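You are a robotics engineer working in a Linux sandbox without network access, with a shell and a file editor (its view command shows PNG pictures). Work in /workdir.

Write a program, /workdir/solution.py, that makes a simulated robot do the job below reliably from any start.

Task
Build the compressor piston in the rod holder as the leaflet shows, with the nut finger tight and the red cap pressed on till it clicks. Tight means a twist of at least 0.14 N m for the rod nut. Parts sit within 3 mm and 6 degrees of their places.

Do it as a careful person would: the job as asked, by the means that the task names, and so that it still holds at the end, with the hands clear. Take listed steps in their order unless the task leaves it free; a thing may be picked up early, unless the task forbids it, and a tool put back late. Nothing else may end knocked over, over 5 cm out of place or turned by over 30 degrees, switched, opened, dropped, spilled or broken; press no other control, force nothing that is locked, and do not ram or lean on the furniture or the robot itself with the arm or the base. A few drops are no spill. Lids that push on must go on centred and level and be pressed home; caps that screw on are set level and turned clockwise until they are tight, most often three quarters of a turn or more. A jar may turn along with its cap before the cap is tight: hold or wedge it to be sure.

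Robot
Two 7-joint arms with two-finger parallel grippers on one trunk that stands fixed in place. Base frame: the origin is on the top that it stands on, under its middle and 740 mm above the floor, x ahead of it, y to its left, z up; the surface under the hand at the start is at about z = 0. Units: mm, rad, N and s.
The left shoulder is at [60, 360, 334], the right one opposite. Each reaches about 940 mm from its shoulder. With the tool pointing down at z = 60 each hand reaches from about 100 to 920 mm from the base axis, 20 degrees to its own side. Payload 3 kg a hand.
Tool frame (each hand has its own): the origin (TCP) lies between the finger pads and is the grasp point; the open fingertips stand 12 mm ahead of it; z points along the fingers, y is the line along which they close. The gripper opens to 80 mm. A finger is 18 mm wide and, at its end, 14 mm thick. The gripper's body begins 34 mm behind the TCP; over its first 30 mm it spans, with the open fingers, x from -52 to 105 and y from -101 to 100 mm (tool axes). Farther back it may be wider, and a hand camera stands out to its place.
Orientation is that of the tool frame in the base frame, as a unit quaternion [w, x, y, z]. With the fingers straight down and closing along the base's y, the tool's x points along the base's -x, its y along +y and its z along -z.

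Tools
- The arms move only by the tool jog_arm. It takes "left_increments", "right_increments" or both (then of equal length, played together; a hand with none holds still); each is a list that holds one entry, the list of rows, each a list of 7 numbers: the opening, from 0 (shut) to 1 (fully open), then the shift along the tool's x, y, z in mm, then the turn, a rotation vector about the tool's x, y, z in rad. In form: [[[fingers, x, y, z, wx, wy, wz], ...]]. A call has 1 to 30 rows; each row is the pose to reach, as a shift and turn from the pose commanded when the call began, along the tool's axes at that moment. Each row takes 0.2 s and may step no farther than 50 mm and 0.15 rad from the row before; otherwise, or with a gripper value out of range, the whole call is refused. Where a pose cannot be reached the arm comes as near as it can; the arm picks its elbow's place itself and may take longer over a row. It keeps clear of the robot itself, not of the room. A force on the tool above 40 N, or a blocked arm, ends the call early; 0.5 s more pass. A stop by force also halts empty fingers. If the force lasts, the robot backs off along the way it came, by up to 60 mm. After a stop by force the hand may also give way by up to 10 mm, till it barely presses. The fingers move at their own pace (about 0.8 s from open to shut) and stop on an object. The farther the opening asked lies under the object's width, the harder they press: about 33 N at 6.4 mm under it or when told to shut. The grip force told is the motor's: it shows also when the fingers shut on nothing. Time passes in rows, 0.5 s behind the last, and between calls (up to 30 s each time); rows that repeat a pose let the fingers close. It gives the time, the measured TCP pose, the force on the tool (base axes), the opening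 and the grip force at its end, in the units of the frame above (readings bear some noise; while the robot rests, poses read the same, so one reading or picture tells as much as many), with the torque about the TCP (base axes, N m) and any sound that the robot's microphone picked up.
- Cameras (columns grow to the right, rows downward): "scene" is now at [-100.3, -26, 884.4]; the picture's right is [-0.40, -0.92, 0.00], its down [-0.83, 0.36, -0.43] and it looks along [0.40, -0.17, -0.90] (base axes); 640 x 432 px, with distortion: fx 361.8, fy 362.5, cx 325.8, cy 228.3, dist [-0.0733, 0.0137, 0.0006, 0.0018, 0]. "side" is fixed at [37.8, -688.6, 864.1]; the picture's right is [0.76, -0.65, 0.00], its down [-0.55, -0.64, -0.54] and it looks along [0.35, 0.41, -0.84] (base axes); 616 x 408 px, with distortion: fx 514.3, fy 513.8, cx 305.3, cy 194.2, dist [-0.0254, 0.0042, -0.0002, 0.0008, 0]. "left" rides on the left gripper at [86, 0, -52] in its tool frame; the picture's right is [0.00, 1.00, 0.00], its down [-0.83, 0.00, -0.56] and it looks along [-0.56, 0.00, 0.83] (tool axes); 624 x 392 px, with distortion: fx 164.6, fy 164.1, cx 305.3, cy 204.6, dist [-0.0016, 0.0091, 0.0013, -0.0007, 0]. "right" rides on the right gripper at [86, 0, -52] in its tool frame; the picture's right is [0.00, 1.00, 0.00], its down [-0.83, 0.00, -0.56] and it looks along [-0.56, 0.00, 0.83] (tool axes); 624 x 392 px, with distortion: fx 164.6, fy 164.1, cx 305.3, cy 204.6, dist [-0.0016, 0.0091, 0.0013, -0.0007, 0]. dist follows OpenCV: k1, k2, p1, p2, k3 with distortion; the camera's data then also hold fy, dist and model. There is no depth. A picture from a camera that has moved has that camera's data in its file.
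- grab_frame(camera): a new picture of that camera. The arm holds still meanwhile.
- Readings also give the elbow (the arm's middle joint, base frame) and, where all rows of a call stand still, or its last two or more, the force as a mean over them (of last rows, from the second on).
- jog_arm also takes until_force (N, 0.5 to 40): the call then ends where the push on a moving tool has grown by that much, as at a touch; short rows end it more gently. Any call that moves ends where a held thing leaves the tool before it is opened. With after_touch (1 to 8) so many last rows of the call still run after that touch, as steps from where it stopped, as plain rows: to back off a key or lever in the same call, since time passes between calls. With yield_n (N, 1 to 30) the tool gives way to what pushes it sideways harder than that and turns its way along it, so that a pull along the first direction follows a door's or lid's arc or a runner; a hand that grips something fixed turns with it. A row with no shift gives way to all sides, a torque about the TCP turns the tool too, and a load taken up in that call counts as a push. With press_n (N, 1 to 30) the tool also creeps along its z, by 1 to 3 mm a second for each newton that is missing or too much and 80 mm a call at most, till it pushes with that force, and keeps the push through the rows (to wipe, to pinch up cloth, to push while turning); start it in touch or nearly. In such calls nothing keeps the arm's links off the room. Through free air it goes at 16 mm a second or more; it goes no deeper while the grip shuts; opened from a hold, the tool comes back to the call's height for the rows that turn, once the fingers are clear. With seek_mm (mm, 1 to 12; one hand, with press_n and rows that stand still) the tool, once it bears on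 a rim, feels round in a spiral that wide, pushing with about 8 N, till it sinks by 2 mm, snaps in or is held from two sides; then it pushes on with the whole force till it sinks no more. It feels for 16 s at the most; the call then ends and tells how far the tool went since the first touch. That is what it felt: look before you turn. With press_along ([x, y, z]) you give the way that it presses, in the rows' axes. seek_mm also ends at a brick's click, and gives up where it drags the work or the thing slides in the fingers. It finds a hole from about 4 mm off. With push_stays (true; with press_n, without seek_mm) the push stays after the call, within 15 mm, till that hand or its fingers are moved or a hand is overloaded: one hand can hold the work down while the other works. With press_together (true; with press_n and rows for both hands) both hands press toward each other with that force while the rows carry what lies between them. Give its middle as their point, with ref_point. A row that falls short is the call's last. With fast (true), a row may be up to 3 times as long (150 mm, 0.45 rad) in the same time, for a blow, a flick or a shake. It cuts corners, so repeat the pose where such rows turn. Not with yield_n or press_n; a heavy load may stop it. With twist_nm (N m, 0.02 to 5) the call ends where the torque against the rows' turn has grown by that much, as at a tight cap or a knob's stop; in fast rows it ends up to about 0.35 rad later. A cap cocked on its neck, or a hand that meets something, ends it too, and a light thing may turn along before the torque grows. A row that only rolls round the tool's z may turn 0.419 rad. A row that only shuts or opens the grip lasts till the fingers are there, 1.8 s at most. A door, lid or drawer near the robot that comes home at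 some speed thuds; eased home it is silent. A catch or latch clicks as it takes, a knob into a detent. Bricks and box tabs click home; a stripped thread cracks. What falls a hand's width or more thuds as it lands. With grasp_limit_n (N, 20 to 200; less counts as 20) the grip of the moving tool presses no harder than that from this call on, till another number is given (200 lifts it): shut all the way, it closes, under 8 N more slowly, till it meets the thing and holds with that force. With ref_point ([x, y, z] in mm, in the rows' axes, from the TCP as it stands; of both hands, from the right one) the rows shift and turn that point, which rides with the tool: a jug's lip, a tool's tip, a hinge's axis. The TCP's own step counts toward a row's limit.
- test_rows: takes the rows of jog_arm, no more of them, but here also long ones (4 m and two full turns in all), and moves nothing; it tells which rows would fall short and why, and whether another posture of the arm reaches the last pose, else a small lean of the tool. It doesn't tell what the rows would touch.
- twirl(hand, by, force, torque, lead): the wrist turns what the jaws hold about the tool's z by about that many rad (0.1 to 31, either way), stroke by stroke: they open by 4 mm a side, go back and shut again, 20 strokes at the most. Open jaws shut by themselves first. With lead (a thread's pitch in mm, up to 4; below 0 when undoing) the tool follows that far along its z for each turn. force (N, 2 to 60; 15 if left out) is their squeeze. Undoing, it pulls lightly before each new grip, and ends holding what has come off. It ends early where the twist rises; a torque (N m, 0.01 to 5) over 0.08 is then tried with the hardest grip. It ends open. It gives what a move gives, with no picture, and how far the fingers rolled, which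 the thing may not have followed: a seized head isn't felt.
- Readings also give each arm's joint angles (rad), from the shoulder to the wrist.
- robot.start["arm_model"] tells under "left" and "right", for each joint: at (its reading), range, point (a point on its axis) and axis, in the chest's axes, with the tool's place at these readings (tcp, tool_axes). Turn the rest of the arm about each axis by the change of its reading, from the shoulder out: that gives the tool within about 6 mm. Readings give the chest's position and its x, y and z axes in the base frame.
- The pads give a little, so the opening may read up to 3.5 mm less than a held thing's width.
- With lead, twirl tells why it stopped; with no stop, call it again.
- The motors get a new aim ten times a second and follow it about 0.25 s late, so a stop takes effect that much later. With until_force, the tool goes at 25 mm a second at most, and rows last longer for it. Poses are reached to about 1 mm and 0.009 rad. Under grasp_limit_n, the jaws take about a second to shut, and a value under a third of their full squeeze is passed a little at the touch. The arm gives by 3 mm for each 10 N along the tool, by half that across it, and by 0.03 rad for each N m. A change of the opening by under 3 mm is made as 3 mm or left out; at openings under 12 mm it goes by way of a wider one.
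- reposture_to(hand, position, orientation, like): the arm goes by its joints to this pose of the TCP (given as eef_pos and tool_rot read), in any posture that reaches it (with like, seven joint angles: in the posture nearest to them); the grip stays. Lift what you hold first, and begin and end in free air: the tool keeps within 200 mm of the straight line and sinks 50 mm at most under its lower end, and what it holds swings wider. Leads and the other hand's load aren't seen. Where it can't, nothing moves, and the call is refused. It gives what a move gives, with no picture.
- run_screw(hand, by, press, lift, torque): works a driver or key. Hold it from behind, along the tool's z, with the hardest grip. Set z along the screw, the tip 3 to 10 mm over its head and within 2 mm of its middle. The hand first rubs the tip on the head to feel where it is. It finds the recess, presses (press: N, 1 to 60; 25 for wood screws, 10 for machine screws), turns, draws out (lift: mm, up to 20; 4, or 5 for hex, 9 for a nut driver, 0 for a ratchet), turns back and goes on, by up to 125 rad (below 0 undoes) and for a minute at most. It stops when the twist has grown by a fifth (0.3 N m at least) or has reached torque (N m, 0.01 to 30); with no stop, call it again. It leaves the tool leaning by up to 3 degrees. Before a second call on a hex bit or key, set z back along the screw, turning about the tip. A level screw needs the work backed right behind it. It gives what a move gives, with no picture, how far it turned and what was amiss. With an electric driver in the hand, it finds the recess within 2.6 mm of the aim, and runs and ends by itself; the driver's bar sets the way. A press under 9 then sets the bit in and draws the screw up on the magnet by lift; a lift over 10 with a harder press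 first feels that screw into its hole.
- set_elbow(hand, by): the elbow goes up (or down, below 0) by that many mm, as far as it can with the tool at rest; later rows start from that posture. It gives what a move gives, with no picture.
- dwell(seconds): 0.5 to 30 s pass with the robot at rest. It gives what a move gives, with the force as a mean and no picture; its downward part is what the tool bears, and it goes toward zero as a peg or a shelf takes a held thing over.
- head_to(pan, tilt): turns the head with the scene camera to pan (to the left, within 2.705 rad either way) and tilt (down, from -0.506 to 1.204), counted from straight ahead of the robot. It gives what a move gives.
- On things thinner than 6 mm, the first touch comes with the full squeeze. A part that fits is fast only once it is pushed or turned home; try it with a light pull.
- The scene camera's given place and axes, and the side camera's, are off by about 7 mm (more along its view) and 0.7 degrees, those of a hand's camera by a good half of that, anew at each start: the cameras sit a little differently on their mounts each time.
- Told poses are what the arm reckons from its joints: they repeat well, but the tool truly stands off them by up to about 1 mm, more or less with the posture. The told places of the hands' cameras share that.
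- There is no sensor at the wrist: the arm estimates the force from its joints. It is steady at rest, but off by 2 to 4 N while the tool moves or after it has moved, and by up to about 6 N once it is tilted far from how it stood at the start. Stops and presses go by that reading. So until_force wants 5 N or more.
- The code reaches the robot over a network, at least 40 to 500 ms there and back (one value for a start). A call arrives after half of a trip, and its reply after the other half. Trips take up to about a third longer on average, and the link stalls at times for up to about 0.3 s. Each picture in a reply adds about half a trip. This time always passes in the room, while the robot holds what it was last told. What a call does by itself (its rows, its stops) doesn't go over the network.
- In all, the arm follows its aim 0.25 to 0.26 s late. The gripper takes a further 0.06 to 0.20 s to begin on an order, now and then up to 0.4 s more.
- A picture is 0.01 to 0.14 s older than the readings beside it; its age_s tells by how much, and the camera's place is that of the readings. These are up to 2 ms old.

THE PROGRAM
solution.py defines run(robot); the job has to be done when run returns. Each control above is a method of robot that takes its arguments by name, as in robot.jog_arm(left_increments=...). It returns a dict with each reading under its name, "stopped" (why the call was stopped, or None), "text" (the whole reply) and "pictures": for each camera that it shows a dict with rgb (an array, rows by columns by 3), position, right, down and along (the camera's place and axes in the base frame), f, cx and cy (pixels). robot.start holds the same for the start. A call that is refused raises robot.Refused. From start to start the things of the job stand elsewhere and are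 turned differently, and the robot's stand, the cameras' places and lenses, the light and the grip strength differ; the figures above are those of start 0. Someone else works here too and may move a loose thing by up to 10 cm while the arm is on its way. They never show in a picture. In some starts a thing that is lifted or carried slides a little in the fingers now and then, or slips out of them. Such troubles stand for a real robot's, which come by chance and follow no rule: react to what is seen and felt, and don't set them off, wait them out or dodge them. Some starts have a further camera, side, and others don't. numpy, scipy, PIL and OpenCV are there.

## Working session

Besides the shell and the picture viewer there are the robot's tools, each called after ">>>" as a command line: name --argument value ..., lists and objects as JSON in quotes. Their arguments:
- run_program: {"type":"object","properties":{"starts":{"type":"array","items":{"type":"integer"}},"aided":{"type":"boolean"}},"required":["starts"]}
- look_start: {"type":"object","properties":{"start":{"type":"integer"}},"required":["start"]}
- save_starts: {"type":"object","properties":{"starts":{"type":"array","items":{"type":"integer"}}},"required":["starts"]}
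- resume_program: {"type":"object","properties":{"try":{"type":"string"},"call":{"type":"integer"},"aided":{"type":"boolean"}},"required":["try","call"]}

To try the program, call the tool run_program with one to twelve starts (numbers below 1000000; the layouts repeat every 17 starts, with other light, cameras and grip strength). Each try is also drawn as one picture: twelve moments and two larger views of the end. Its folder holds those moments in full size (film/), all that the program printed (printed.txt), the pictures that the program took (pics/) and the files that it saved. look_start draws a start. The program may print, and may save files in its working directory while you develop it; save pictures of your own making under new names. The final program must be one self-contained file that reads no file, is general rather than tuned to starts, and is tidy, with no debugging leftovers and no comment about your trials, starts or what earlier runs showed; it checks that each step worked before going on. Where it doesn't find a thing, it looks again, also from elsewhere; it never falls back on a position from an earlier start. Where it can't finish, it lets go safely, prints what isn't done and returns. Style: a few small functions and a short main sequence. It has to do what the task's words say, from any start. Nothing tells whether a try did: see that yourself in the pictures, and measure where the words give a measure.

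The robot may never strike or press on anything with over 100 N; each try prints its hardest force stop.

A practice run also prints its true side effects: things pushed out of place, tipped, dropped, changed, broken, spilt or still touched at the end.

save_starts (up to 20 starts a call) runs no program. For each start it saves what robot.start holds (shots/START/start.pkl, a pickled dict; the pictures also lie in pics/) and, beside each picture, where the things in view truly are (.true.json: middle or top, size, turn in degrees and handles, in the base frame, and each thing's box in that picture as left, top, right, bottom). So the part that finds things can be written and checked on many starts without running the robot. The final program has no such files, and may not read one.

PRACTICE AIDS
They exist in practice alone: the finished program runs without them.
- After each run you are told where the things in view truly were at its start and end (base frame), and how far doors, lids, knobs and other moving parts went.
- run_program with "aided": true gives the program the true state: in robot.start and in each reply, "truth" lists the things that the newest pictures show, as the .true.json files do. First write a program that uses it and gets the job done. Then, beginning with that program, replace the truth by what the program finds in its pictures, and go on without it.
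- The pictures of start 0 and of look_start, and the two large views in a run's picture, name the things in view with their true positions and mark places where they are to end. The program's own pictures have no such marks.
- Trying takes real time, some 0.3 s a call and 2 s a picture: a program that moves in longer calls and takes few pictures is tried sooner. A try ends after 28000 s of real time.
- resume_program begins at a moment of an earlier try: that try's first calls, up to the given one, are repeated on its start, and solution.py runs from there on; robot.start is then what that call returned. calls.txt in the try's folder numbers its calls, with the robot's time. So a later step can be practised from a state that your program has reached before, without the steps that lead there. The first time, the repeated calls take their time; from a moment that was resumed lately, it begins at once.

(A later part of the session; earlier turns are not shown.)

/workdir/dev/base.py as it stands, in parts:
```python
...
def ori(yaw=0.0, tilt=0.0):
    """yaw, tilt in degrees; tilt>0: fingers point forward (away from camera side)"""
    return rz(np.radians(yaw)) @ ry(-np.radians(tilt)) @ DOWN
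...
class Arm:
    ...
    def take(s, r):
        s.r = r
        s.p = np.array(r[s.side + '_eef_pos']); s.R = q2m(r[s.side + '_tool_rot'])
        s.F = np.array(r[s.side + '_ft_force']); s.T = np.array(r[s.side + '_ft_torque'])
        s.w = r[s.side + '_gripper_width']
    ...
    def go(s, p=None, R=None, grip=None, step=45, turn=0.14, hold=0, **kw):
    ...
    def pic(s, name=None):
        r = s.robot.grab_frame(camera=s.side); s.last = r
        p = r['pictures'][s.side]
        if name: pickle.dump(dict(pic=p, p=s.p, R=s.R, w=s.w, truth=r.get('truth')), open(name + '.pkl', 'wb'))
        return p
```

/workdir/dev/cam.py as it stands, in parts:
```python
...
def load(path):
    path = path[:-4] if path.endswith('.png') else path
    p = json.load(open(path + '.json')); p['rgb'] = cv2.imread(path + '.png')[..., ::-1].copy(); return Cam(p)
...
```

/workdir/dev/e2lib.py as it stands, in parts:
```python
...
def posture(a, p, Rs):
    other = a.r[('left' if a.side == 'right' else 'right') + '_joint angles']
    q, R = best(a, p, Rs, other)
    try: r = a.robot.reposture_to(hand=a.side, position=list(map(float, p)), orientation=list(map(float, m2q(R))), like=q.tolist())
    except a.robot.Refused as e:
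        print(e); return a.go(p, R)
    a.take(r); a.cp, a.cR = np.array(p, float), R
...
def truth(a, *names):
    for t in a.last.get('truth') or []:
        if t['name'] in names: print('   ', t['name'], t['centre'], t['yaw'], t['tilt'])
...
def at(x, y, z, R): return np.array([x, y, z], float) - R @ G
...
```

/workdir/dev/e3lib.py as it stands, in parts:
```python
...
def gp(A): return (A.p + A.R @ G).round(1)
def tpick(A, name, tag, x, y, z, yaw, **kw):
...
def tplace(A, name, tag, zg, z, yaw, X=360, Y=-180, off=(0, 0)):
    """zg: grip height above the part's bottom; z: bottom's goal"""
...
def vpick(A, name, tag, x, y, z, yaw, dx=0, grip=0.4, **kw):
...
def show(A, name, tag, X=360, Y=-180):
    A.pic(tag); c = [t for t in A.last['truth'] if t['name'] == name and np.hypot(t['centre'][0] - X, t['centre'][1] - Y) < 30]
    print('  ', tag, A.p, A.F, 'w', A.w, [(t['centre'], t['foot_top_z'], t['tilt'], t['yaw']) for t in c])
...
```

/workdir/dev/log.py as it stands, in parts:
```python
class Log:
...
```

```bash
cd /workdir; cat > dev/truths.py <<'E'
import json,glob,numpy as np
def things(s):
    out=[]
    for f in sorted(glob.glob(f'/workdir/shots/{s}/pics/*.true.json')):
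        for t in json.load(open(f))['things']:
            if not any(t['name']==o['name'] and np.allclose(t['centre'],o['centre'],atol=2) for o in out): out.append(t)
    return out
E
cat > /tmp/a.py <<'E'
from truths import *
import pickle
for s in range(17):
    T=things(s); st=pickle.load(open(f'/workdir/shots/{s}/start.pkl','rb'))
    ys=np.mean([t['centre'][1] for t in T]); sh=np.array([60,360*np.sign(ys)])
    def f(n): return [(t['centre'][:2],int(np.hypot(*(np.array(t['centre'][:2])-sh)))) for t in T if t['name']==n]
    print(s,len(T),'nut',f('rod nut'),'cap',f('thread cap'),'rod',f('piston rod'),'wash',f('rod washer'), 'L',np.round(st['left_eef_pos']),'R',np.round(st['right_eef_pos']), list(st['pictures']))
E
dev/py /tmp/a.py
```

```text
0 16 nut [([269.0, -215.0], 254)] cap [] rod [([528.0, 51.0], 622)] wash [([532.0, -61.0], 558)] L [517.  53. 324.] R [ 499. -472.  334.] ['scene', 'right', 'left', 'side']
1 16 nut [([357.0, 138.0], 370)] cap [] rod [([481.0, 404.0], 423)] wash [([534.0, 306.0], 477)] L [428. 518. 357.] R [600.  32. 291.] ['scene', 'right', 'left', 'side']
2 16 nut [([344.0, 64.0], 410)] cap [] rod [([523.0, 451.0], 471)] wash [([569.0, 348.0], 509)] L [376. 556. 304.] R [556.  66. 277.] ['scene', 'right', 'left', 'side']
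3 16 nut [([393.0, 136.0], 401)] cap [] rod [([573.0, 342.0], 513)] wash [([531.0, 238.0], 486)] L [336. 500. 289.] R [618.  55. 294.] ['scene', 'right', 'left', 'side']
4 16 nut [([330.0, 117.0], 363)] cap [] rod [([505.0, 419.0], 448)] wash [([481.0, 310.0], 423)] L [444. 504. 320.] R [561. 104. 335.] ['scene', 'right', 'left', 'side']
5 16 nut [([388.0, -272.0], 339)] cap [] rod [([518.0, 31.0], 602)] wash [([504.0, -80.0], 524)] L [645.  30. 304.] R [ 471. -479.  294.] ['scene', 'right', 'left', 'side']
6 16 nut [([387.0, 125.0], 402)] cap [] rod [([450.0, 479.0], 407)] wash [([424.0, 370.0], 364)] L [379. 476. 308.] R [525.  36. 272.] ['scene', 'right', 'left', 'side']
7 16 nut [([268.0, 156.0], 291)] cap [] rod [([490.0, 357.0], 430)] wash [([455.0, 250.0], 410)] L [450. 515. 361.] R [580.  58. 340.] ['scene', 'right', 'left', 'side']
8 16 nut [([260.0, 116.0], 315)] cap [] rod [([474.0, 389.0], 415)] wash [([464.0, 277.0], 412)] L [457. 492. 340.] R [479.  75. 268.] ['scene', 'right', 'left', 'side']
9 16 nut [([407.0, 132.0], 415)] cap [] rod [([520.0, 476.0], 474)] wash [([491.0, 368.0], 431)] L [415. 461. 362.] R [575.  36. 354.] ['scene', 'right', 'left', 'side']
10 16 nut [([249.0, 109.0], 314)] cap [] rod [([504.0, 354.0], 444)] wash [([486.0, 244.0], 441)] L [330. 471. 296.] R [550. 104. 336.] ['scene', 'right', 'left', 'side']
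11 16 nut [([301.0, 116.0], 342)] cap [([353.0, 122.0], 377)] rod [([518.0, 338.0], 458)] wash [([555.0, 233.0], 511)] L [458. 492. 316.] R [556.  62. 356.] ['scene', 'right', 'left', 'side']
12 16 nut [([469.0, 231.0], 428)] cap [] rod [([416.0, 442.0], 365)] wash [([457.0, 337.0], 397)] L [447. 509. 274.] R [532.  40. 360.] ['scene', 'right', 'left', 'side']
13 16 nut [([336.0, 85.0], 389)] cap [] rod [([453.0, 444.0], 401)] wash [([460.0, 332.0], 400)] L [386. 570. 266.] R [522.  61. 359.] ['scene', 'right', 'left', 'side']
14 16 nut [([294.0, -225.0], 270)] cap [] rod [([488.0, 76.0], 610)] wash [([481.0, -36.0], 531)] L [568.  70. 322.] R [ 488. -462.  259.] ['scene', 'right', 'left', 'side']
15 16 nut [([363.0, 75.0], 415)] cap [] rod [([494.0, 346.0], 434)] wash [([505.0, 234.0], 462)] L [314. 477. 313.] R [588.  26. 252.] ['scene', 'right', 'left', 'side']
16 16 nut [([305.0, 167.0], 311)] cap [([363.0, 97.0], 401)] rod [([513.0, 340.0], 453)] wash [([495.0, 229.0], 454)] L [460. 512. 261.] R [559.   0. 320.] ['scene', 'right', 'left', 'side']
```

```bash
cd /workdir; cat > dev/e3.py <<'E'
def run(robot):
    robot = Log(robot)
    L, A = Arm(robot, 'left'), Arm(robot, 'right')
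    print(L.p, L.r['left_joint angles'])
    L.go([330, 640, 380], ori(45, 0)); A.take(L.r)
    tpick(A, 'top plate', 'p11', 336, 162, 3.5, 69); tplace(A, 'top plate', 'p11', 3.5, 157, 90)
    vpick(A, 'rod washer', 'wash', 532, -61, 29, -90, grip=0.55)
    R = ori(-90, 0); h = np.array([360, -180, 0])
    posture(A, h + [0, 0, 240], [R]); A.go(h + [0, 0, 212], hold=1); show(A, 'rod washer', 'wash_over')
    A.go(h + [1, 0, 174], step=3, until_force=6); show(A, 'rod washer', 'wash_down')
    A.go(grip=0.5); A.go(h + [0, 0, 215], step=10); show(A, 'rod washer', 'wash_done'); A.go(h + [0, 0, 240])
    tpick(A, 'rod nut', 'nut0', 269, -215, 4, -14)
    R = ori(-14, TILT); posture(A, at(370, -370, 240, R), [R]); A.go(at(370, -370, 15, R)); A.go(at(370, -370, 2, R), step=2, until_force=6); A.go(grip=0.6); A.go(at(370, -370, 240, R))
    vpick(A, 'rod nut', 'nut', 370, -370, 15, -14, grip=0.55)
    R = ori(0, 0)
    posture(A, h + [0, 0, 240], [R]); A.go(h + [0, 0, 216], hold=1); show(A, 'rod nut', 'nut_over')
    A.go(h + [0, 0, 180], step=2, until_force=5); show(A, 'rod nut', 'nut_down')
E
cat dev/base.py dev/kin.py dev/log.py dev/e2lib.py dev/e3lib.py dev/e3.py > solution.py
```

```text
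(no output)
```

>>> resume_program --try "011_start0" --call 324 --aided true

```text
start 0: the program ran to its end; ended at 524 s after 92 calls; force stops 10, the hardest at 61 N; side effects: cp ring0 is still touched; cp nut is still touched; cp top is still touched; picture: runs/013_start0/film.png
truly, at the start (base frame, mm): piston rod middle [528.0, 51.0, 103.0], turned -88.0 degrees; bottom plate middle [250.0, -138.0, 10.0], turned -68.0 degrees; rider band middle [255.0, -507.0, 6.0], turned -111.0 degrees; ring carrier middle [222.0, -47.0, 7.0], turned -96.0 degrees; scraper ring middle [389.0, -435.0, 4.0], turned -71.0 degrees; ring carrier middle [178.0, 35.0, 7.0], turned -78.0 degrees; sealing ring middle [179.0, -260.0, 4.0], turned -81.0 degrees; ring carrier middle [282.0, 39.0, 7.0], turned -114.0 degrees; sealing ring middle [213.0, -360.0, 4.0], turned -95.0 degrees; band carrier middle [369.0, 21.0, 9.0], turned -79.0 degrees; rider band middle [390.0, -526.0, 6.0], turned -98.0 degrees; dowel pin middle [529.0, 1.0, 21.0], turned -88.0 degrees; dowel pin middle [531.0, -29.0, 21.0], turned -88.0 degrees; top plate middle [336.0, 162.0, 5.0], turned -111.0 degrees; rod washer middle [532.0, -61.0, 20.0], turned -88.0 degrees; rod nut middle [269.0, -215.0, 6.0], turned -104.0 degrees
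truly, at the end (base frame, mm): piston rod middle [361.0, -178.0, 103.0], turned -90.0 degrees; bottom plate middle [361.0, -178.0, 90.0], turned 160.0 degrees; sealing ring middle [213.0, -360.0, 4.0], turned -95.0 degrees; rider band middle [362.0, -177.0, 151.0], turned -68.0 degrees; top plate middle [362.0, -177.0, 166.0], turned 153.0 degrees; rod washer middle [363.0, -177.0, 173.0], turned 164.0 degrees; rod nut middle [301.0, -209.0, 48.0], turned -100.0 degrees; thread cap middle [411.0, -281.0, 7.0], turned -85.0 degrees; setting block middle [529.0, -1.0, 18.0], turned -88.0 degrees; leaflet middle [583.0, -374.0, 133.0], turned -95.0 degrees
[-0.9  2.  -1.2] w 39.8 [([361.0, -180.0, 169.0], [167.0, 171.0], 0, -87.0)]
stopped: stopped in row 5 (right hand): the force on the tool passed its limit at 47 N (the readings are from after the stop); the commanded pose is now the measured one
stopped: stopped in row 3 (right hand): the force on the tool passed its limit at 46 N (the readings are from after the stop); the commanded pose is now the measured one
nut0 pick G [ 276.7 -212.5  118.8]
stopped: stopped in row 3 (right hand): the force on the tool passed its limit at 45 N (the readings are from after the stop); the commanded pose is now the measured one
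   w 0.0 G [ 278.8 -211.4  113.1] [269.0, -215.0, 6.0]
stopped: stopped in row 2 (right hand): the force on the tool passed its limit at 52 N (the readings are from after the stop); the commanded pose is now the measured one
stopped: stopped in row 3 (right hand): the force on the tool passed its limit at 61 N (the readings are from after the stop); the commanded pose is now the measured one
nut0 pick G [ 279.4 -209.1   97.1]
stopped: stopped in row 5 (right hand): the force on the tool passed its limit at 52 N (the readings are from after the stop); the commanded pose is now the measured one
   w 0.0 G [ 277.4 -210.8   73.4] [269.0, -215.0, 6.0]
stopped: stopped in row 2 (right hand): the force on the tool passed its limit at 41 N (the readings are from after the stop); the commanded pose is now the measured one
stopped: stopped in row 3 (right hand): the force on the tool passed its limit at 41 N (the readings are from after the stop); the commanded pose is now the measured one
nut0 pick G [ 281.7 -211.1   63. ]
   w 0.0 G [ 274.2 -212.3   41.4] [269.0, -215.0, 6.0]
   moved [269.0, -215.0, 6.0] 0
stopped: stopped in row 4 (right hand): the force on the tool passed its limit at 47 N (the readings are from after the stop); the commanded pose is now the measured one
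nut pick [ 269.6 -216.9   14.7]
   w 18.5 [ 269.8 -215.8   48.9] [267.0, -215.0, 41.0] 0
it found no way there; nothing moved
stopped: stopped in row 3 (right hand): the force on the tool passed its limit at 42 N (the readings are from after the stop); the commanded pose is now the measured one
   nut_over [ 302.9 -209.8   57.8] [-3.7 -0.5 -3.6] w 18.5 []
stopped: stopped in row 4 (right hand): the force on the tool changed by as much as was asked; the commanded pose now lies on the row's line, as far along as the tool got
   nut_down [ 303.3 -209.9   56.4] [-1.2  0.3 -3.2] w 18.5 []
```

```bash
cd /workdir; head -16 runs/013_start0/printed.txt | cut -c1-200; grep -n "reposture" runs/013_start0/log.txt | cut -c1-100;  cat > dev/e3.py <<'E'
def run(robot):
    robot = Log(robot)
    L, A = Arm(robot, 'left'), Arm(robot, 'right'); h = np.array([360, -180, 0])
    R = ori(106, TILT); posture(A, at(269, -215, 300, R), [R]); print(A.r['right_joint angles'])
    R = ori(-74, TILT); posture(A, at(269, -215, 300, R), [R]); print(A.r['right_joint angles'])
    tpick(A, 'rod nut', 'nut0', 269, -215, 4, -74)
    R = ori(-74, TILT); posture(A, at(370, -370, 240, R), [R]); A.go(at(370, -370, 15, R)); A.go(at(370, -370, 2, R), step=2, until_force=6); A.go(grip=0.6); A.go(at(370, -370, 240, R))
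    vpick(A, 'rod nut', 'nut', 370, -370, 15, -14, grip=0.55)
    R = ori(0, 0)
    A.go(h + [0, 0, 240], R); A.go(h + [0, 0, 216], hold=1); show(A, 'rod nut', 'nut_over')
    A.go(h + [0, 0, 180], step=2, until_force=5); show(A, 'rod nut', 'nut_down')
E
sed -i '/ori(106/d' dev/e3.py
cat dev/base.py dev/kin.py dev/log.py dev/e2lib.py dev/e3lib.py dev/e3.py > solution.py; sed -n 362,372p runs/013_start0/calls.txt
```

```text
[450.5 400.2 349.1] [2.108, 0.733, -2.339, 2.491, 0.532, 1.255, -0.557]
p11 pick G [335.7 162.2   3.6]
   w 53.0 G [335.9 162.   39.7] [335.0, 162.0, 41.0]
   over [360.0, -180.0, 203.0] 2 -93.0 G [ 360.1 -179.8  203.7] w 53.0
   enter [ 360.2 -179.5  186.1] [0.3 2.2 0. ]
stopped: stopped in row 5 (right hand): the force on the tool changed by as much as was asked; the commanded pose now lies on the row's line, as far along as the tool got
   down [ 360.5 -179.7  163.2] [0.8 2.9 1.8]
    ([360.0, -180.0, 162.0], 0)
   seek [ 356.6 -183.   162.7] [10.6  8.2  1.7] None
    ([357.0, -183.0, 163.0], 2)
   done ([360.0, -180.0, 162.0], [157.0, 168.0], 0, -95.0)
wash pick [531.7 -60.9  29. ]
   w 22.8 [531.7 -60.9  69. ] [532.0, -61.0, 60.0] 0
   wash_over [ 359.8 -179.7  212.4] [-0.4  1.3 -1.4] w 22.8 [([360.0, -180.0, 203.0], [201.0, 206.0], 0, -88.0)]
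stopped: stopped in row 13 (right hand): the force on the tool changed by as much as was asked; the commanded pose now lies on the row's line, as far along as the tool got
   wash_down [ 361.1 -179.6  179.5] [0.6 2.7 0.3] w 22.8 [([361.0, -180.0, 171.0], [168.0, 173.0], 0, -87.0)]
2:2 reposture_to r t 411.2 p [336.5, 163.3, 253.7] w 15.8 0.1 F [0.5, 2.9, -2.5] T [-0.31, 0.16, 0.1
12:12 reposture_to r t 424.7 p [359.7, -178.5, 253.5] w 53.0 32.5 F [0.0, 2.4, -1.9] T [-0.16, -0.03
27:27 reposture_to r t 456.7 p [532.0, -60.9, 240.0] w 79.8 0.1 F [1.1, 1.9, -2.3] T [-0.12, 0.17, 0
37:37 reposture_to r t 468.5 p [360.5, -180.4, 239.4] w 22.8 33.5 F [1.1, 2.0, -0.3] T [-0.12, 0.22,
46:46 reposture_to r t 478.6 p [270.5, -215.8, 254.0] w 39.8 0.2 F [-0.4, 2.1, 0.7] T [-0.11, 0.1, 0
70:70 reposture_to r t 499.4 p [371.5, -370.6, 253.1] w 0.0 25.6 F [-0.4, 2.8, -1.8] T [-0.14, 0.06,
75:75 reposture_to r t 507.8 p [369.9, -370.0, 240.1] w 47.5 0.0 F [-0.5, 2.1, 0.7] T [-0.05, 0.03, 
87:REFUSED reposture_to right {'like': [-1.39, 1.21, 1.96, 2.71, -1.07, 1.39, 1.35]} it found no way
362 469.4 s jog_arm
363 469.5 s grab_frame
364 472.7 s jog_arm
365 472.8 s grab_frame
366 473.8 s jog_arm
367 475.2 s jog_arm
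368 475.2 s grab_frame
369 476.0 s jog_arm
370 478.6 s reposture_to
371 479.8 s jog_arm
372 481.2 s jog_arm
```

>>> resume_program --try "013_start0" --call 369 --aided true

```text
start 0: the program ran to its end; ended at 519 s after 39 calls; force stops 4, the hardest at 47 N; side effects: cp bottom is still touched; cp band0 is still touched; cp nut is still touched; picture: runs/014_start0/film.png
truly, at the start (base frame, mm): piston rod middle [528.0, 51.0, 103.0], turned -88.0 degrees; bottom plate middle [250.0, -138.0, 10.0], turned -68.0 degrees; rider band middle [255.0, -507.0, 6.0], turned -111.0 degrees; ring carrier middle [222.0, -47.0, 7.0], turned -96.0 degrees; scraper ring middle [389.0, -435.0, 4.0], turned -71.0 degrees; ring carrier middle [178.0, 35.0, 7.0], turned -78.0 degrees; sealing ring middle [179.0, -260.0, 4.0], turned -81.0 degrees; ring carrier middle [282.0, 39.0, 7.0], turned -114.0 degrees; sealing ring middle [213.0, -360.0, 4.0], turned -95.0 degrees; band carrier middle [369.0, 21.0, 9.0], turned -79.0 degrees; rider band middle [390.0, -526.0, 6.0], turned -98.0 degrees; dowel pin middle [529.0, 1.0, 21.0], turned -88.0 degrees; dowel pin middle [531.0, -29.0, 21.0], turned -88.0 degrees; top plate middle [336.0, 162.0, 5.0], turned -111.0 degrees; rod washer middle [532.0, -61.0, 20.0], turned -88.0 degrees; rod nut middle [269.0, -215.0, 6.0], turned -104.0 degrees
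truly, at the end (base frame, mm): piston rod middle [361.0, -178.0, 103.0], turned -90.0 degrees; sealing ring middle [213.0, -360.0, 4.0], turned -95.0 degrees; rider band middle [370.0, -171.0, 205.0], turned -55.0 degrees; top plate middle [371.0, -169.0, 216.0], turned 166.0 degrees; rod washer middle [425.0, -127.0, 7.0], turned 85.0 degrees; rod nut middle [306.0, -207.0, 84.0], turned -101.0 degrees; thread cap middle [411.0, -281.0, 7.0], turned -85.0 degrees; leaflet middle [583.0, -374.0, 133.0], turned -95.0 degrees; setting block middle [529.0, -1.0, 18.0], turned -88.0 degrees
[0.005, -1.002, 0.089, 2.983, 0.775, 1.419, 1.115]
nut0 pick G [ 268.8 -214.8  215.5]
   w 0.0 G [ 268.4 -215.2  251.1] [269.0, -215.0, 6.0]
   moved [269.0, -215.0, 6.0] 0
stopped: stopped in row 4 (right hand): the force on the tool passed its limit at 47 N (the readings are from after the stop); the commanded pose is now the measured one
nut pick [ 269.2 -215.5   13.1]
   moved [264.0, -214.0, 6.0] 0
stopped: stopped in row 2 (right hand): the force on the tool passed its limit at 40 N (the readings are from after the stop); the commanded pose is now the measured one
nut pick [ 267.2 -215.9   12.8]
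   w 18.2 [ 267.2 -215.7   15.2] [263.0, -215.0, 8.0] 0
stopped: stopped in row 3 (right hand): the force on the tool passed its limit at 40 N (the readings are from after the stop); the commanded pose is now the measured one
stopped: stopped in row 4 (right hand): the force on the tool passed its limit at 46 N (the readings are from after the stop); the commanded pose is now the measured one
   nut_over [ 310.4 -208.7   91.2] [ 0.7 -2.3 -7. ] w 18.2 []
stopped: stopped in row 2 (right hand): the force on the tool changed by as much as was asked; the commanded pose now lies on the row's line, as far along as the tool got
   nut_down [ 309.7 -208.9   91.3] [-1.1 -0.9 -5.8] w 18.2 []
```

```bash
cd /workdir; cat > dev/e3.py <<'E'
def tw(A, **kw):
    r = A.robot.twirl(hand=A.side, **kw); A.take(r); A.cp, A.cR = A.p.copy(), A.R.copy()
    print('twirl', kw, 't', r['time'], A.p, A.F, A.T, 'w', A.w, 'q7', r[A.side + '_joint angles'][6], r['stopped'], [l for l in r['text'].split('\n') if not l.startswith(('time', 'left_', 'right_', 'chest', 'head', 'left joints', 'right joints'))], [k for k in r if not k.startswith(('left_', 'right_'))])
def run(robot):
    robot = Log(robot)
    A, B = Arm(robot, 'left'), Arm(robot, 'right'); h = np.array([360, -180, 0])
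    B.go([360, -180, 330]); posture(B, [300, -700, 380], [ori(y, 0) for y in (-60, -30)]); A.take(B.r)
    A.go([400, 100, 350], ori(0, 0))
    vpick(A, 'rod nut', 'nut', 269, -215, 15, 46, grip=0.45)
    R = ori(-60, 0)
    A.go(h + [0, 0, 240], R); A.go(h + [0, 0, 216], hold=1); show(A, 'rod nut', 'nut_over')
    A.go(h + [0, 0, 180], step=2, until_force=5); show(A, 'rod nut', 'nut_down')
    if abs(A.p[2] - 205) > 8: return
    tw(A, by=6.28, lead=1.75); show(A, 'rod nut', 'nut_t1')
    tw(A, by=6.28, lead=1.75); show(A, 'rod nut', 'nut_t2')
E
cat dev/base.py dev/kin.py dev/log.py dev/e2lib.py dev/e3lib.py dev/e3.py > solution.py
```

```text
(no output)
```

>>> resume_program --try "013_start0" --call 369 --aided true

```text
start 0: the program ran to its end; ended at 511 s after 26 calls; force stops 3, the hardest at 46 N; side effects: cp nut is still touched; picture: runs/015_start0/film.png
truly, at the start (base frame, mm): piston rod middle [528.0, 51.0, 103.0], turned -88.0 degrees; bottom plate middle [250.0, -138.0, 10.0], turned -68.0 degrees; rider band middle [255.0, -507.0, 6.0], turned -111.0 degrees; ring carrier middle [222.0, -47.0, 7.0], turned -96.0 degrees; scraper ring middle [389.0, -435.0, 4.0], turned -71.0 degrees; ring carrier middle [178.0, 35.0, 7.0], turned -78.0 degrees; sealing ring middle [179.0, -260.0, 4.0], turned -81.0 degrees; ring carrier middle [282.0, 39.0, 7.0], turned -114.0 degrees; sealing ring middle [213.0, -360.0, 4.0], turned -95.0 degrees; band carrier middle [369.0, 21.0, 9.0], turned -79.0 degrees; rider band middle [390.0, -526.0, 6.0], turned -98.0 degrees; dowel pin middle [529.0, 1.0, 21.0], turned -88.0 degrees; dowel pin middle [531.0, -29.0, 21.0], turned -88.0 degrees; top plate middle [336.0, 162.0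, 5.0], turned -111.0 degrees; rod washer middle [532.0, -61.0, 20.0], turned -88.0 degrees; rod nut middle [269.0, -215.0, 6.0], turned -104.0 degrees
truly, at the end (base frame, mm): piston rod middle [360.0, -180.0, 103.0], turned -89.0 degrees; bottom plate middle [360.0, -180.0, 90.0], turned -93.0 degrees; rider band middle [360.0, -180.0, 94.0], turned 17.0 degrees; ring carrier middle [360.0, -180.0, 107.0], turned -61.0 degrees; scraper ring middle [360.0, -180.0, 109.0], turned 114.0 degrees; ring carrier middle [360.0, -180.0, 120.0], turned -37.0 degrees; sealing ring middle [360.0, -180.0, 123.0], turned 11.0 degrees; ring carrier middle [360.0, -180.0, 134.0], turned -100.0 degrees; sealing ring middle [213.0, -360.0, 4.0], turned -95.0 degrees; band carrier middle [361.0, -180.0, 149.0], turned -71.0 degrees; rider band middle [361.0, -181.0, 151.0], turned 72.0 degrees; dowel pin middle [355.0, -165.0, 156.0], turned -60.0 degrees; top plate middle [361.0, -180.0, 162.0], turned -71.0 degrees; rod washer middle [361.0, -181.0, 169.0], turned -45.0 degrees; rod nut middle [361.0, -180.0, 188.0], turned 149.0 degrees; thread cap middle [411.0, -281.0, 7.0], turned -85.0 degrees
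it found no way there; nothing moved
stopped: stopped in row 5 (left hand): the force on the tool passed its limit at 40 N (the readings are from after the stop); the commanded pose is now the measured one
stopped: stopped in row 4 (left hand): the force on the tool passed its limit at 46 N (the readings are from after the stop); the commanded pose is now the measured one
nut pick [ 301.2 -147.1  130.8]
stopped: stopped in row 5 (left hand): the force on the tool passed its limit at 40 N (the readings are from after the stop); the commanded pose is now the measured one
   w 6.0 [ 297.  -165.8  126. ] [269.0, -215.0, 6.0] 0
nut pick [ 268.8 -214.2   16.1]
   w 18.5 [ 268.8 -214.9   54.4] [269.0, -216.0, 46.0] 7
   nut_over [ 360.9 -181.   204.4] [0.3 1.9 1.1] w 18.5 [([361.0, -180.0, 196.0], [190.0, 202.0], 1, 149.0)]
stopped: stopped in row 6 (left hand): the force on the tool changed by as much as was asked; the commanded pose now lies on the row's line, as far along as the tool got
   nut_down [ 360.9 -181.3  196.3] [-0.3  3.2  1.8] w 18.5 [([361.0, -180.0, 188.0], [182.0, 194.0], 0, 149.0)]
```

```bash
cd /workdir; sed -e 's/T \[[^]]*\]//' runs/015_start0/log.txt | cut -c1-330 | sed -n '1,10p'; cat >> dev/e3lib.py <<'E'
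def tw(A, **kw):
    r = A.robot.twirl(hand=A.side, **kw); A.take(r); A.cp, A.cR = A.p.copy(), A.R.copy()
    print('twirl', kw, 't', r['time'], A.p, A.F, A.T, 'w', A.w, 'q7', r[A.side + '_joint angles'][6], r['stopped'], [l for l in r['text'].split('\n') if not l.startswith(('time', 'left_', 'right_', 'chest', 'head', 'left joints', 'right joints'))], [k for k in r if not k.startswith(('left_', 'right_'))])
E
cat > dev/e3.py <<'E'
def run(robot):
    robot = Log(robot)
    A, B = Arm(robot, 'left'), Arm(robot, 'right'); h = np.array([360, -180, 0]); A.grip = 0
    for i in range(4):
        tw(A, by=6.28, lead=1.75); show(A, 'rod nut', 'nut_t%d' % i); truth(A, 'top plate', 'rod washer')
E
cat dev/base.py dev/kin.py dev/log.py dev/e2lib.py dev/e3lib.py dev/e3.py > solution.py; tail -2 runs/015_start0/calls.txt
```

```text
1 jog_arm r t 476.4 p [360.7, -180.3, 329.4] w 80.0 0.1 F [1.5, 2.6, -1.5]  q [-0.43, -0.94, 0.83, 2.62, 0.66, 1.32, 1.53]  stops so far: 4, the hardest at 55 N
2 reposture_to r t 479.7 p [300.1, -700.3, 380.1] w 80.0 0.1 F [0.7, 3.1, -0.5]  q [-1.95, -0.68, 0.83, 2.37, 0.5, 1.31, -0.34] {'like': [-1.95, -0.68, 0.83, 2.36, 0.5, 1.32, -0.34]} stops so far: 4, the hardest at 55 N
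3 jog_arm l t 483.6 p [399.2, 100.5, 350.2] w 80.0 0.1 F [-1.4, 1.2, 1.3]  q [2.34, 1.14, -2.06, 2.33, 0.93, 1.59, -0.11]  stops so far: 4, the hardest at 55 N
REFUSED reposture_to left {'like': [2.17, 0.53, -1.06, 1.91, 0.54, 1.02, 1.67]} it found no way there; nothing moved
4 jog_arm l t 486.6 p [299.9, -135.0, 267.7] w 80.0 0.1 F [-1.9, 1.7, 1.2]  q [2.48, 0.55, -1.48, 2.11, 0.63, 1.08, 1.28]  left hand out of reach, approached as far as the arm can: row 7 (row 7: the arm would meet the other arm; short by 45.0 mm and 0.105 rad) | stops so far: 4, the hardest at 55 N
5 jog_arm l t 488.4 p [300.0, -135.0, 267.6] w 36.0 0.1 F [-1.6, 2.2, 1.1]  q [2.48, 0.55, -1.48, 2.11, 0.64, 1.08, 1.28]  stops so far: 4, the hardest at 55 N
6 jog_arm l t 490.2 p [301.4, -137.2, 136.8] w 36.0 0.0 F [-2.4, 2.5, 2.7]  q [2.22, 0.69, -1.12, 2.16, 0.86, 0.85, 1.15]  stops so far: 5, the hardest at 55 N | stopped in row 5 (left hand): the force on the tool passed its limit at 40 N (the readings are from after the stop); the commanded pose is now the measured one
7 grab_frame {'camera': 'left'} taken
8 jog_arm l t 491.7 p [301.2, -147.1, 130.8] w 36.0 0.0 F [-1.4, 4.1, 1.9]  q [2.22, 0.69, -1.09, 2.17, 0.92, 0.75, 1.16]  stops so far: 6, the hardest at 55 N | stopped in row 4 (left hand): the force on the tool passed its limit at 46 N (the readings are from after the stop); the commanded pose is now the measured one
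9 grab_frame {'camera': 'left'} taken
393 510.9 s jog_arm
394 511.0 s grab_frame
```

>>> resume_program --try "015_start0" --call 394 --aided true

```text
start 0: the program ran to its end; ended at 612 s after 8 calls; force stops 3, the hardest at 50 N; side effects: none; picture: runs/016_start0/film.png
truly, at the start (base frame, mm): piston rod middle [528.0, 51.0, 103.0], turned -88.0 degrees; bottom plate middle [250.0, -138.0, 10.0], turned -68.0 degrees; rider band middle [255.0, -507.0, 6.0], turned -111.0 degrees; ring carrier middle [222.0, -47.0, 7.0], turned -96.0 degrees; scraper ring middle [389.0, -435.0, 4.0], turned -71.0 degrees; ring carrier middle [178.0, 35.0, 7.0], turned -78.0 degrees; sealing ring middle [179.0, -260.0, 4.0], turned -81.0 degrees; ring carrier middle [282.0, 39.0, 7.0], turned -114.0 degrees; sealing ring middle [213.0, -360.0, 4.0], turned -95.0 degrees; band carrier middle [369.0, 21.0, 9.0], turned -79.0 degrees; rider band middle [390.0, -526.0, 6.0], turned -98.0 degrees; dowel pin middle [529.0, 1.0, 21.0], turned -88.0 degrees; dowel pin middle [531.0, -29.0, 21.0], turned -88.0 degrees; top plate middle [336.0, 162.0, 5.0], turned -111.0 degrees; rod washer middle [532.0, -61.0, 20.0], turned -88.0 degrees; rod nut middle [269.0, -215.0, 6.0], turned -104.0 degrees
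truly, at the end (base frame, mm): piston rod middle [360.0, -180.0, 103.0], turned -91.0 degrees; bottom plate middle [360.0, -180.0, 90.0], turned -93.0 degrees; rider band middle [360.0, -179.0, 94.0], turned 17.0 degrees; ring carrier middle [360.0, -180.0, 107.0], turned -60.0 degrees; scraper ring middle [360.0, -179.0, 109.0], turned 114.0 degrees; ring carrier middle [360.0, -180.0, 120.0], turned -43.0 degrees; sealing ring middle [360.0, -180.0, 123.0], turned 5.0 degrees; ring carrier middle [360.0, -180.0, 134.0], turned -105.0 degrees; sealing ring middle [213.0, -360.0, 4.0], turned -95.0 degrees; band carrier middle [360.0, -180.0, 149.0], turned -76.0 degrees; rider band middle [360.0, -180.0, 151.0], turned 67.0 degrees; dowel pin middle [364.0, -196.0, 156.0], turned 116.0 degrees; top plate middle [360.0, -180.0, 162.0], turned -75.0 degrees; rod washer middle [360.0, -180.0, 169.0], turned -45.0 degrees; rod nut middle [360.0, -180.0, 181.0], turned 149.0 degrees; thread cap middle [411.0, -281.0, 7.0], turned -85.0 degrees
twirl {'by': 6.28, 'lead': 1.75} t 530.3 [ 360.  -181.8  195.3] [0.5 1.1 1.6] [-0.28 -0.1   0.2 ] w 29.5 q7 -2.916 None ['stops so far: 7, the hardest at 55 N', 'fingers rolled: 6.283', 'strokes: 3'] ['stopped', 'text', 'time', 'chest position', 'chest axes', 'head pan, tilt', 'stops so far', 'fingers rolled', 'strokes', 'truth', 'pictures']
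   nut_t0 [ 360.  -181.8  195.3] [0.5 1.1 1.6] w 29.5 [([360.0, -180.0, 186.0], [180.0, 192.0], 0, 150.0)]
    top plate [360.0, -180.0, 162.0] -74.0 0
    rod washer [360.0, -180.0, 169.0] -44.0 0
twirl {'by': 6.28, 'lead': 1.75} t 557.4 [ 360.4 -180.7  193.3] [0.3 2.8 1.7] [-0.32 -0.06  0.04] w 29.5 q7 -2.827 None ['stops so far: 7, the hardest at 55 N', 'fingers rolled: 6.283', 'strokes: 3'] ['stopped', 'text', 'time', 'chest position', 'chest axes', 'head pan, tilt', 'stops so far', 'fingers rolled', 'strokes', 'truth', 'pictures']
   nut_t1 [ 360.4 -180.7  193.3] [0.3 2.8 1.7] w 29.5 [([360.0, -180.0, 184.0], [178.0, 190.0], 0, 150.0)]
    top plate [360.0, -180.0, 162.0] -74.0 0
    rod washer [360.0, -180.0, 169.0] -45.0 0
twirl {'by': 6.28, 'lead': 1.75} t 584.6 [ 360.5 -181.   192.5] [-1.3  2.7  1.3] [-0.42 -0.2  -0.06] w 29.5 q7 -2.798 None ['stops so far: 7, the hardest at 55 N', 'fingers rolled: 6.283', 'strokes: 3'] ['stopped', 'text', 'time', 'chest position', 'chest axes', 'head pan, tilt', 'stops so far', 'fingers rolled', 'strokes', 'truth', 'pictures']
   nut_t2 [ 360.5 -181.   192.5] [-1.3  2.7  1.3] w 29.5 [([360.0, -180.0, 183.0], [177.0, 189.0], 0, 149.0)]
    top plate [360.0, -180.0, 162.0] -75.0 0
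    rod washer [360.0, -180.0, 169.0] -45.0 0
twirl {'by': 6.28, 'lead': 1.75} t 612.0 [ 359.8 -181.3  190.9] [-0.6  5.2 -0.3] [-0.62 -0.13  0.16] w 29.5 q7 -2.78 None ['stops so far: 7, the hardest at 55 N', 'fingers rolled: 6.283', 'strokes: 3'] ['stopped', 'text', 'time', 'chest position', 'chest axes', 'head pan, tilt', 'stops so far', 'fingers rolled', 'strokes', 'truth', 'pictures']
   nut_t3 [ 359.8 -181.3  190.9] [-0.6  5.2 -0.3] w 29.5 [([360.0, -180.0, 181.0], [175.0, 187.0], 0, 149.0)]
    top plate [360.0, -180.0, 162.0] -75.0 0
    rod washer [360.0, -180.0, 169.0] -45.0 0
```

```bash
cd /workdir; cat > dev/e3.py <<'E'
def run(robot):
    robot = Log(robot)
    A, B = Arm(robot, 'left'), Arm(robot, 'right'); h = np.array([360, -180, 0]); A.grip = 0.37
    for i in range(2):
        tw(A, by=25, lead=1.75, torque=0.25); show(A, 'rod nut', 'nut_t%d' % i); truth(A, 'top plate', 'rod washer', 'piston rod')
    A.go(h + [0, 0, 250]); show(A, 'rod nut', 'nut_done')
    R = ori(-40, 0); A.go([411, -281, 250], R); print(A.p); A.go([411, -281, 60], hold=1); A.pic('cap_above'); truth(A, 'thread cap')
    A.go([411, -281, 17], step=10, hold=1); A.pic('cap_open'); A.go(grip=0); A.go([411, -281, 60], step=10, hold=1); A.pic('cap_held'); truth(A, 'thread cap'); print(A.w)
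    A.go([411, -281, 230], step=25); A.go(h + [0, 0, 230]); A.go(h + [0, 0, 216], hold=1); show(A, 'thread cap', 'cap_over')
    for f in (5, 10, 15, 20, 28):
        r = A.go(h + [0, 0, 190], step=1.5, until_force=f); show(A, 'thread cap', 'cap_down%d' % f); print([l for l in r['text'].split('\n') if not l.startswith(('time', 'left_', 'right_', 'chest', 'head', 'left joints', 'right joints'))])
    A.go(grip=0.5); A.go(h + [0, 0, 250]); show(A, 'thread cap', 'cap_done')
E
cat dev/base.py dev/kin.py dev/log.py dev/e2lib.py dev/e3lib.py dev/e3.py > solution.py; tail -2 runs/016_start0/calls.txt
```

```text
401 612.0 s twirl
402 612.1 s grab_frame
```

>>> resume_program --try "016_start0" --call 402 --aided true

```text
start 0: the program ran to its end; ended at 710 s after 31 calls; force stops 0; side effects: none; picture: runs/017_start0/film.png
truly, at the start (base frame, mm): piston rod middle [528.0, 51.0, 103.0], turned -88.0 degrees; bottom plate middle [250.0, -138.0, 10.0], turned -68.0 degrees; rider band middle [255.0, -507.0, 6.0], turned -111.0 degrees; ring carrier middle [222.0, -47.0, 7.0], turned -96.0 degrees; scraper ring middle [389.0, -435.0, 4.0], turned -71.0 degrees; ring carrier middle [178.0, 35.0, 7.0], turned -78.0 degrees; sealing ring middle [179.0, -260.0, 4.0], turned -81.0 degrees; ring carrier middle [282.0, 39.0, 7.0], turned -114.0 degrees; sealing ring middle [213.0, -360.0, 4.0], turned -95.0 degrees; band carrier middle [369.0, 21.0, 9.0], turned -79.0 degrees; rider band middle [390.0, -526.0, 6.0], turned -98.0 degrees; dowel pin middle [529.0, 1.0, 21.0], turned -88.0 degrees; dowel pin middle [531.0, -29.0, 21.0], turned -88.0 degrees; top plate middle [336.0, 162.0, 5.0], turned -111.0 degrees; rod washer middle [532.0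, -61.0, 20.0], turned -88.0 degrees; rod nut middle [269.0, -215.0, 6.0], turned -104.0 degrees
truly, at the end (base frame, mm): piston rod middle [360.0, -180.0, 103.0], turned -90.0 degrees; bottom plate middle [360.0, -180.0, 90.0], turned -92.0 degrees; rider band middle [360.0, -180.0, 94.0], turned 18.0 degrees; ring carrier middle [360.0, -180.0, 107.0], turned -60.0 degrees; scraper ring middle [360.0, -180.0, 109.0], turned 114.0 degrees; ring carrier middle [360.0, -180.0, 120.0], turned -43.0 degrees; sealing ring middle [360.0, -180.0, 122.0], turned 5.0 degrees; ring carrier middle [360.0, -180.0, 133.0], turned -104.0 degrees; sealing ring middle [213.0, -360.0, 4.0], turned -95.0 degrees; band carrier middle [360.0, -180.0, 149.0], turned -76.0 degrees; rider band middle [359.0, -180.0, 151.0], turned 67.0 degrees; dowel pin middle [356.0, -164.0, 155.0], turned -65.0 degrees; top plate middle [360.0, -180.0, 162.0], turned -75.0 degrees; rod washer middle [360.0, -180.0, 169.0], turned -45.0 degrees; rod nut middle [360.0, -180.0, 177.0], turned 113.0 degrees; thread cap middle [411.0, -281.0, 7.0], turned -85.0 degrees
d: stopped in row 10 (left hand): the force on the tool changed by as much as was asked; the commanded pose now lies on the row's line, as far along as the tool got
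   cap_down5 [ 360.2 -180.5  207.3] [-1.   1.8  3.6] w 0.0 []
['hardest press of base, trunk or arm so far: 46 N', 'stops so far: 8, the hardest at 55 N', "stopped in row 10 (left hand): the force on the tool changed by as much as was asked; the commanded pose now lies on the row's line, as far along as the tool got"]
stopped: stopped in row 5 (left hand): the force on the tool changed by as much as was asked; the commanded pose now lies on the row's line, as far along as the tool got
   cap_down10 [ 359.5 -180.8  207.1] [-0.1  2.3  3.1] w 0.0 []
['hardest press of base, trunk or arm so far: 46 N', 'stops so far: 8, the hardest at 55 N', "stopped in row 5 (left hand): the force on the tool changed by as much as was asked; the commanded pose now lies on the row's line, as far along as the tool got"]
stopped: stopped in row 7 (left hand): the force on the tool changed by as much as was asked; the commanded pose now lies on the row's line, as far along as the tool got
   cap_down15 [ 360.  -180.8  207.2] [1.  2.8 1.6] w 0.0 []
['hardest press of base, trunk or arm so far: 46 N', 'stops so far: 8, the hardest at 55 N', "stopped in row 7 (left hand): the force on the tool changed by as much as was asked; the commanded pose now lies on the row's line, as far along as the tool got"]
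stopped: stopped in row 9 (left hand): the force on the tool changed by as much as was asked; the commanded pose now lies on the row's line, as far along as the tool got
   cap_down20 [ 359.8 -181.4  207.2] [1.2 4.1 2.9] w 0.0 []
['hardest press of base, trunk or arm so far: 46 N', 'stops so far: 8, the hardest at 55 N', "stopped in row 9 (left hand): the force on the tool changed by as much as was asked; the commanded pose now lies on the row's line, as far along as the tool got"]
stopped: stopped in row 12 (left hand): the force on the tool changed by as much as was asked; the commanded pose now lies on the row's line, as far along as the tool got
   cap_down28 [ 360.2 -181.   207.1] [0.2 0.6 3.9] w 0.0 []
['hardest press of base, trunk or arm so far: 46 N', 'stops so far: 8, the hardest at 55 N', "stopped in row 12 (left hand): the force on the tool changed by as much as was asked; the commanded pose now lies on the row's line, as far along as the tool got"]
   cap_done [ 359.7 -179.5  250. ] [-0.6  1.7  0.9] w 40.0 []
```

```bash
cd /workdir; head -14 runs/017_start0/printed.txt | cut -c1-420; sed -e 's/T \[[^]]*\]//' runs/017_start0/log.txt | cut -c1-330 | sed -n '5,16p'
```

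```text
twirl {'by': 25, 'lead': 1.75, 'torque': 0.25} t 666.4 [ 358.9 -181.3  189.8] [-0.8  3.1  0.8] [-0.33 -0.11  0.05] w 30.5 q7 -2.328 the twist at the wrist rose to the torque asked for ['stops so far: 7, the hardest at 55 N', 'fingers rolled: 12.444', 'strokes: 6', 'stopped: the twist at the wrist rose to the torque asked for'] ['stopped', 'text', 'time', 'chest position', 'chest axes', 'head pan, tilt', 'stops so far
   nut_t0 [ 358.9 -181.3  189.8] [-0.8  3.1  0.8] w 30.5 [([360.0, -180.0, 177.0], [171.0, 183.0], 0, 118.0)]
    piston rod [360.0, -180.0, 103.0] -91.0 0
    top plate [360.0, -180.0, 162.0] -75.0 0
    rod washer [360.0, -180.0, 169.0] -45.0 0
twirl {'by': 25, 'lead': 1.75, 'torque': 0.25} t 678.1 [ 359.2 -181.   189.6] [-2.1  1.5  1. ] [-0.16 -0.18  0.02] w 29.5 q7 -2.428 the twist at the wrist rose to the torque asked for ['stops so far: 7, the hardest at 55 N', 'fingers rolled: 0.035', 'strokes: 2', 'stopped: the twist at the wrist rose to the torque asked for'] ['stopped', 'text', 'time', 'chest position', 'chest axes', 'head pan, tilt', 'stops so far'
   nut_t1 [ 359.2 -181.   189.6] [-2.1  1.5  1. ] w 29.5 [([360.0, -180.0, 177.0], [171.0, 183.0], 0, 112.0)]
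    piston rod [360.0, -180.0, 103.0] -91.0 0
    top plate [360.0, -180.0, 162.0] -75.0 0
    rod washer [360.0, -180.0, 169.0] -46.0 0
   nut_done [ 360.2 -179.3  249.8] [-0.5  0.8  0.5] w 29.5 [([360.0, -180.0, 177.0], [171.0, 183.0], 0, 112.0)]
[ 410.7 -281.3  249.2]
    thread cap [411.0, -281.0, 7.0] -85.0 0
stopped: stopped in row 6 (left hand): the arm was blocked (forearm on something outside); the commanded pose is now the measured one
5 jog_arm l t 679.2 p [360.2, -179.3, 249.8] w 29.5 0.0 F [-0.5, 0.8, 0.5]  q [0.26, 0.45, 0.9, 1.87, -0.44, 1.04, -2.48]  stops so far: 7, the hardest at 55 N
6 grab_frame {'camera': 'left'} taken
7 jog_arm l t 684.5 p [410.7, -281.3, 249.2] w 29.5 0.0 F [-2.3, 2.0, -0.4]  q [0.85, 0.68, 0.3, 1.32, -0.2, 1.17, 0.48]  stops so far: 7, the hardest at 55 N
8 jog_arm l t 686.3 p [410.6, -280.7, 59.6] w 29.5 0.0 F [0.5, 2.1, 2.2]  q [0.88, 0.94, 0.25, 1.38, -0.26, 0.86, 0.51]  stops so far: 7, the hardest at 55 N
9 grab_frame {'camera': 'left'} taken
10 jog_arm l t 688.2 p [414.7, -287.3, 31.1] w 29.5 0.1 F [0.5, 2.3, 0.4]  q [0.89, 1.01, 0.23, 1.33, -0.27, 0.82, 0.51]  the left wrist leant on something, up to 36 N | hardest press of base, trunk or arm so far: 46 N | stops so far: 8, the hardest at 55 N | stopped in row 6 (left hand): the arm was blocked (forearm on somethin
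11 grab_frame {'camera': 'left'} taken
12 jog_arm l t 689.5 p [414.7, -287.5, 31.5] w 0.0 25.7 F [0.2, 2.8, -0.2]  q [0.89, 1.01, 0.23, 1.33, -0.27, 0.82, 0.51]  hardest press of base, trunk or arm so far: 46 N | stops so far: 8, the hardest at 55 N
13 jog_arm l t 690.9 p [410.8, -281.1, 60.0] w 0.0 25.7 F [0.9, 1.0, 0.7]  q [0.88, 0.93, 0.24, 1.4, -0.26, 0.83, 0.51]  hardest press of base, trunk or arm so far: 46 N | stops so far: 8, the hardest at 55 N
14 grab_frame {'camera': 'left'} taken
15 jog_arm l t 693.0 p [410.8, -281.2, 230.3] w 0.0 25.8 F [2.0, 1.9, 2.1]  q [0.86, 0.68, 0.29, 1.37, -0.2, 1.1, 0.48]  hardest press of base, trunk or arm so far: 46 N | stops so far: 8, the hardest at 55 N
16 jog_arm l t 694.1 p [359.9, -178.9, 229.8] w 0.0 26.0 F [0.2, 2.0, 0.6]  q [0.75, 0.32, 0.33, 1.94, -0.13, 0.87, 0.46]  hardest press of base, trunk or arm so far: 46 N | stops so far: 8, the hardest at 55 N
```

```bash
cd /workdir; cat > dev/e3.py <<'E'
def rest(r): return [l for l in r['text'].split('\n') if not l.startswith(('time', 'left_', 'right_', 'chest', 'head', 'left joints', 'right joints', 'stops so', 'stopped in'))], [k for k in r if not k.startswith(('left_', 'right_'))]
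def run(robot):
    robot = Log(robot)
    B, A = Arm(robot, 'left'), Arm(robot, 'right'); h = np.array([360, -180, 0])
    B.go([360, 100, 380], ori(0, 0)); B.go([330, 640, 380], ori(45, 0)); A.take(B.r)
    R = ori(-70, TILT); A.go(at(411, -281, 300, R), R)
    tpick(A, 'thread cap', 'cap', 411, -281, 5, -70)
    R = ori(40, TILT); A.go(at(360, -180, 240, R), R); A.go(at(360, -180, 205, R), hold=1); show(A, 'thread cap', 'cap_over')
    for f in (5, 10, 15, 20, 28):
        r = A.go(at(360, -180, 175, R), step=1.5, until_force=f); show(A, 'thread cap', 'cap_down%d' % f); print(gp(A), rest(r))
    r = A.go(at(360, -180, 200, R), step=1.5, until_force=6); show(A, 'thread cap', 'cap_pull'); print(gp(A), rest(r))
    A.go(grip=0.5); A.go(at(360, -180, 240, R)); show(A, 'thread cap', 'cap_done')
E
cat dev/base.py dev/kin.py dev/log.py dev/e2lib.py dev/e3lib.py dev/e3.py > solution.py; sed -n 405,409p runs/017_start0/calls.txt
```

```text
405 678.1 s twirl
406 678.1 s grab_frame
407 679.2 s jog_arm
408 679.2 s grab_frame
409 684.5 s jog_arm
```

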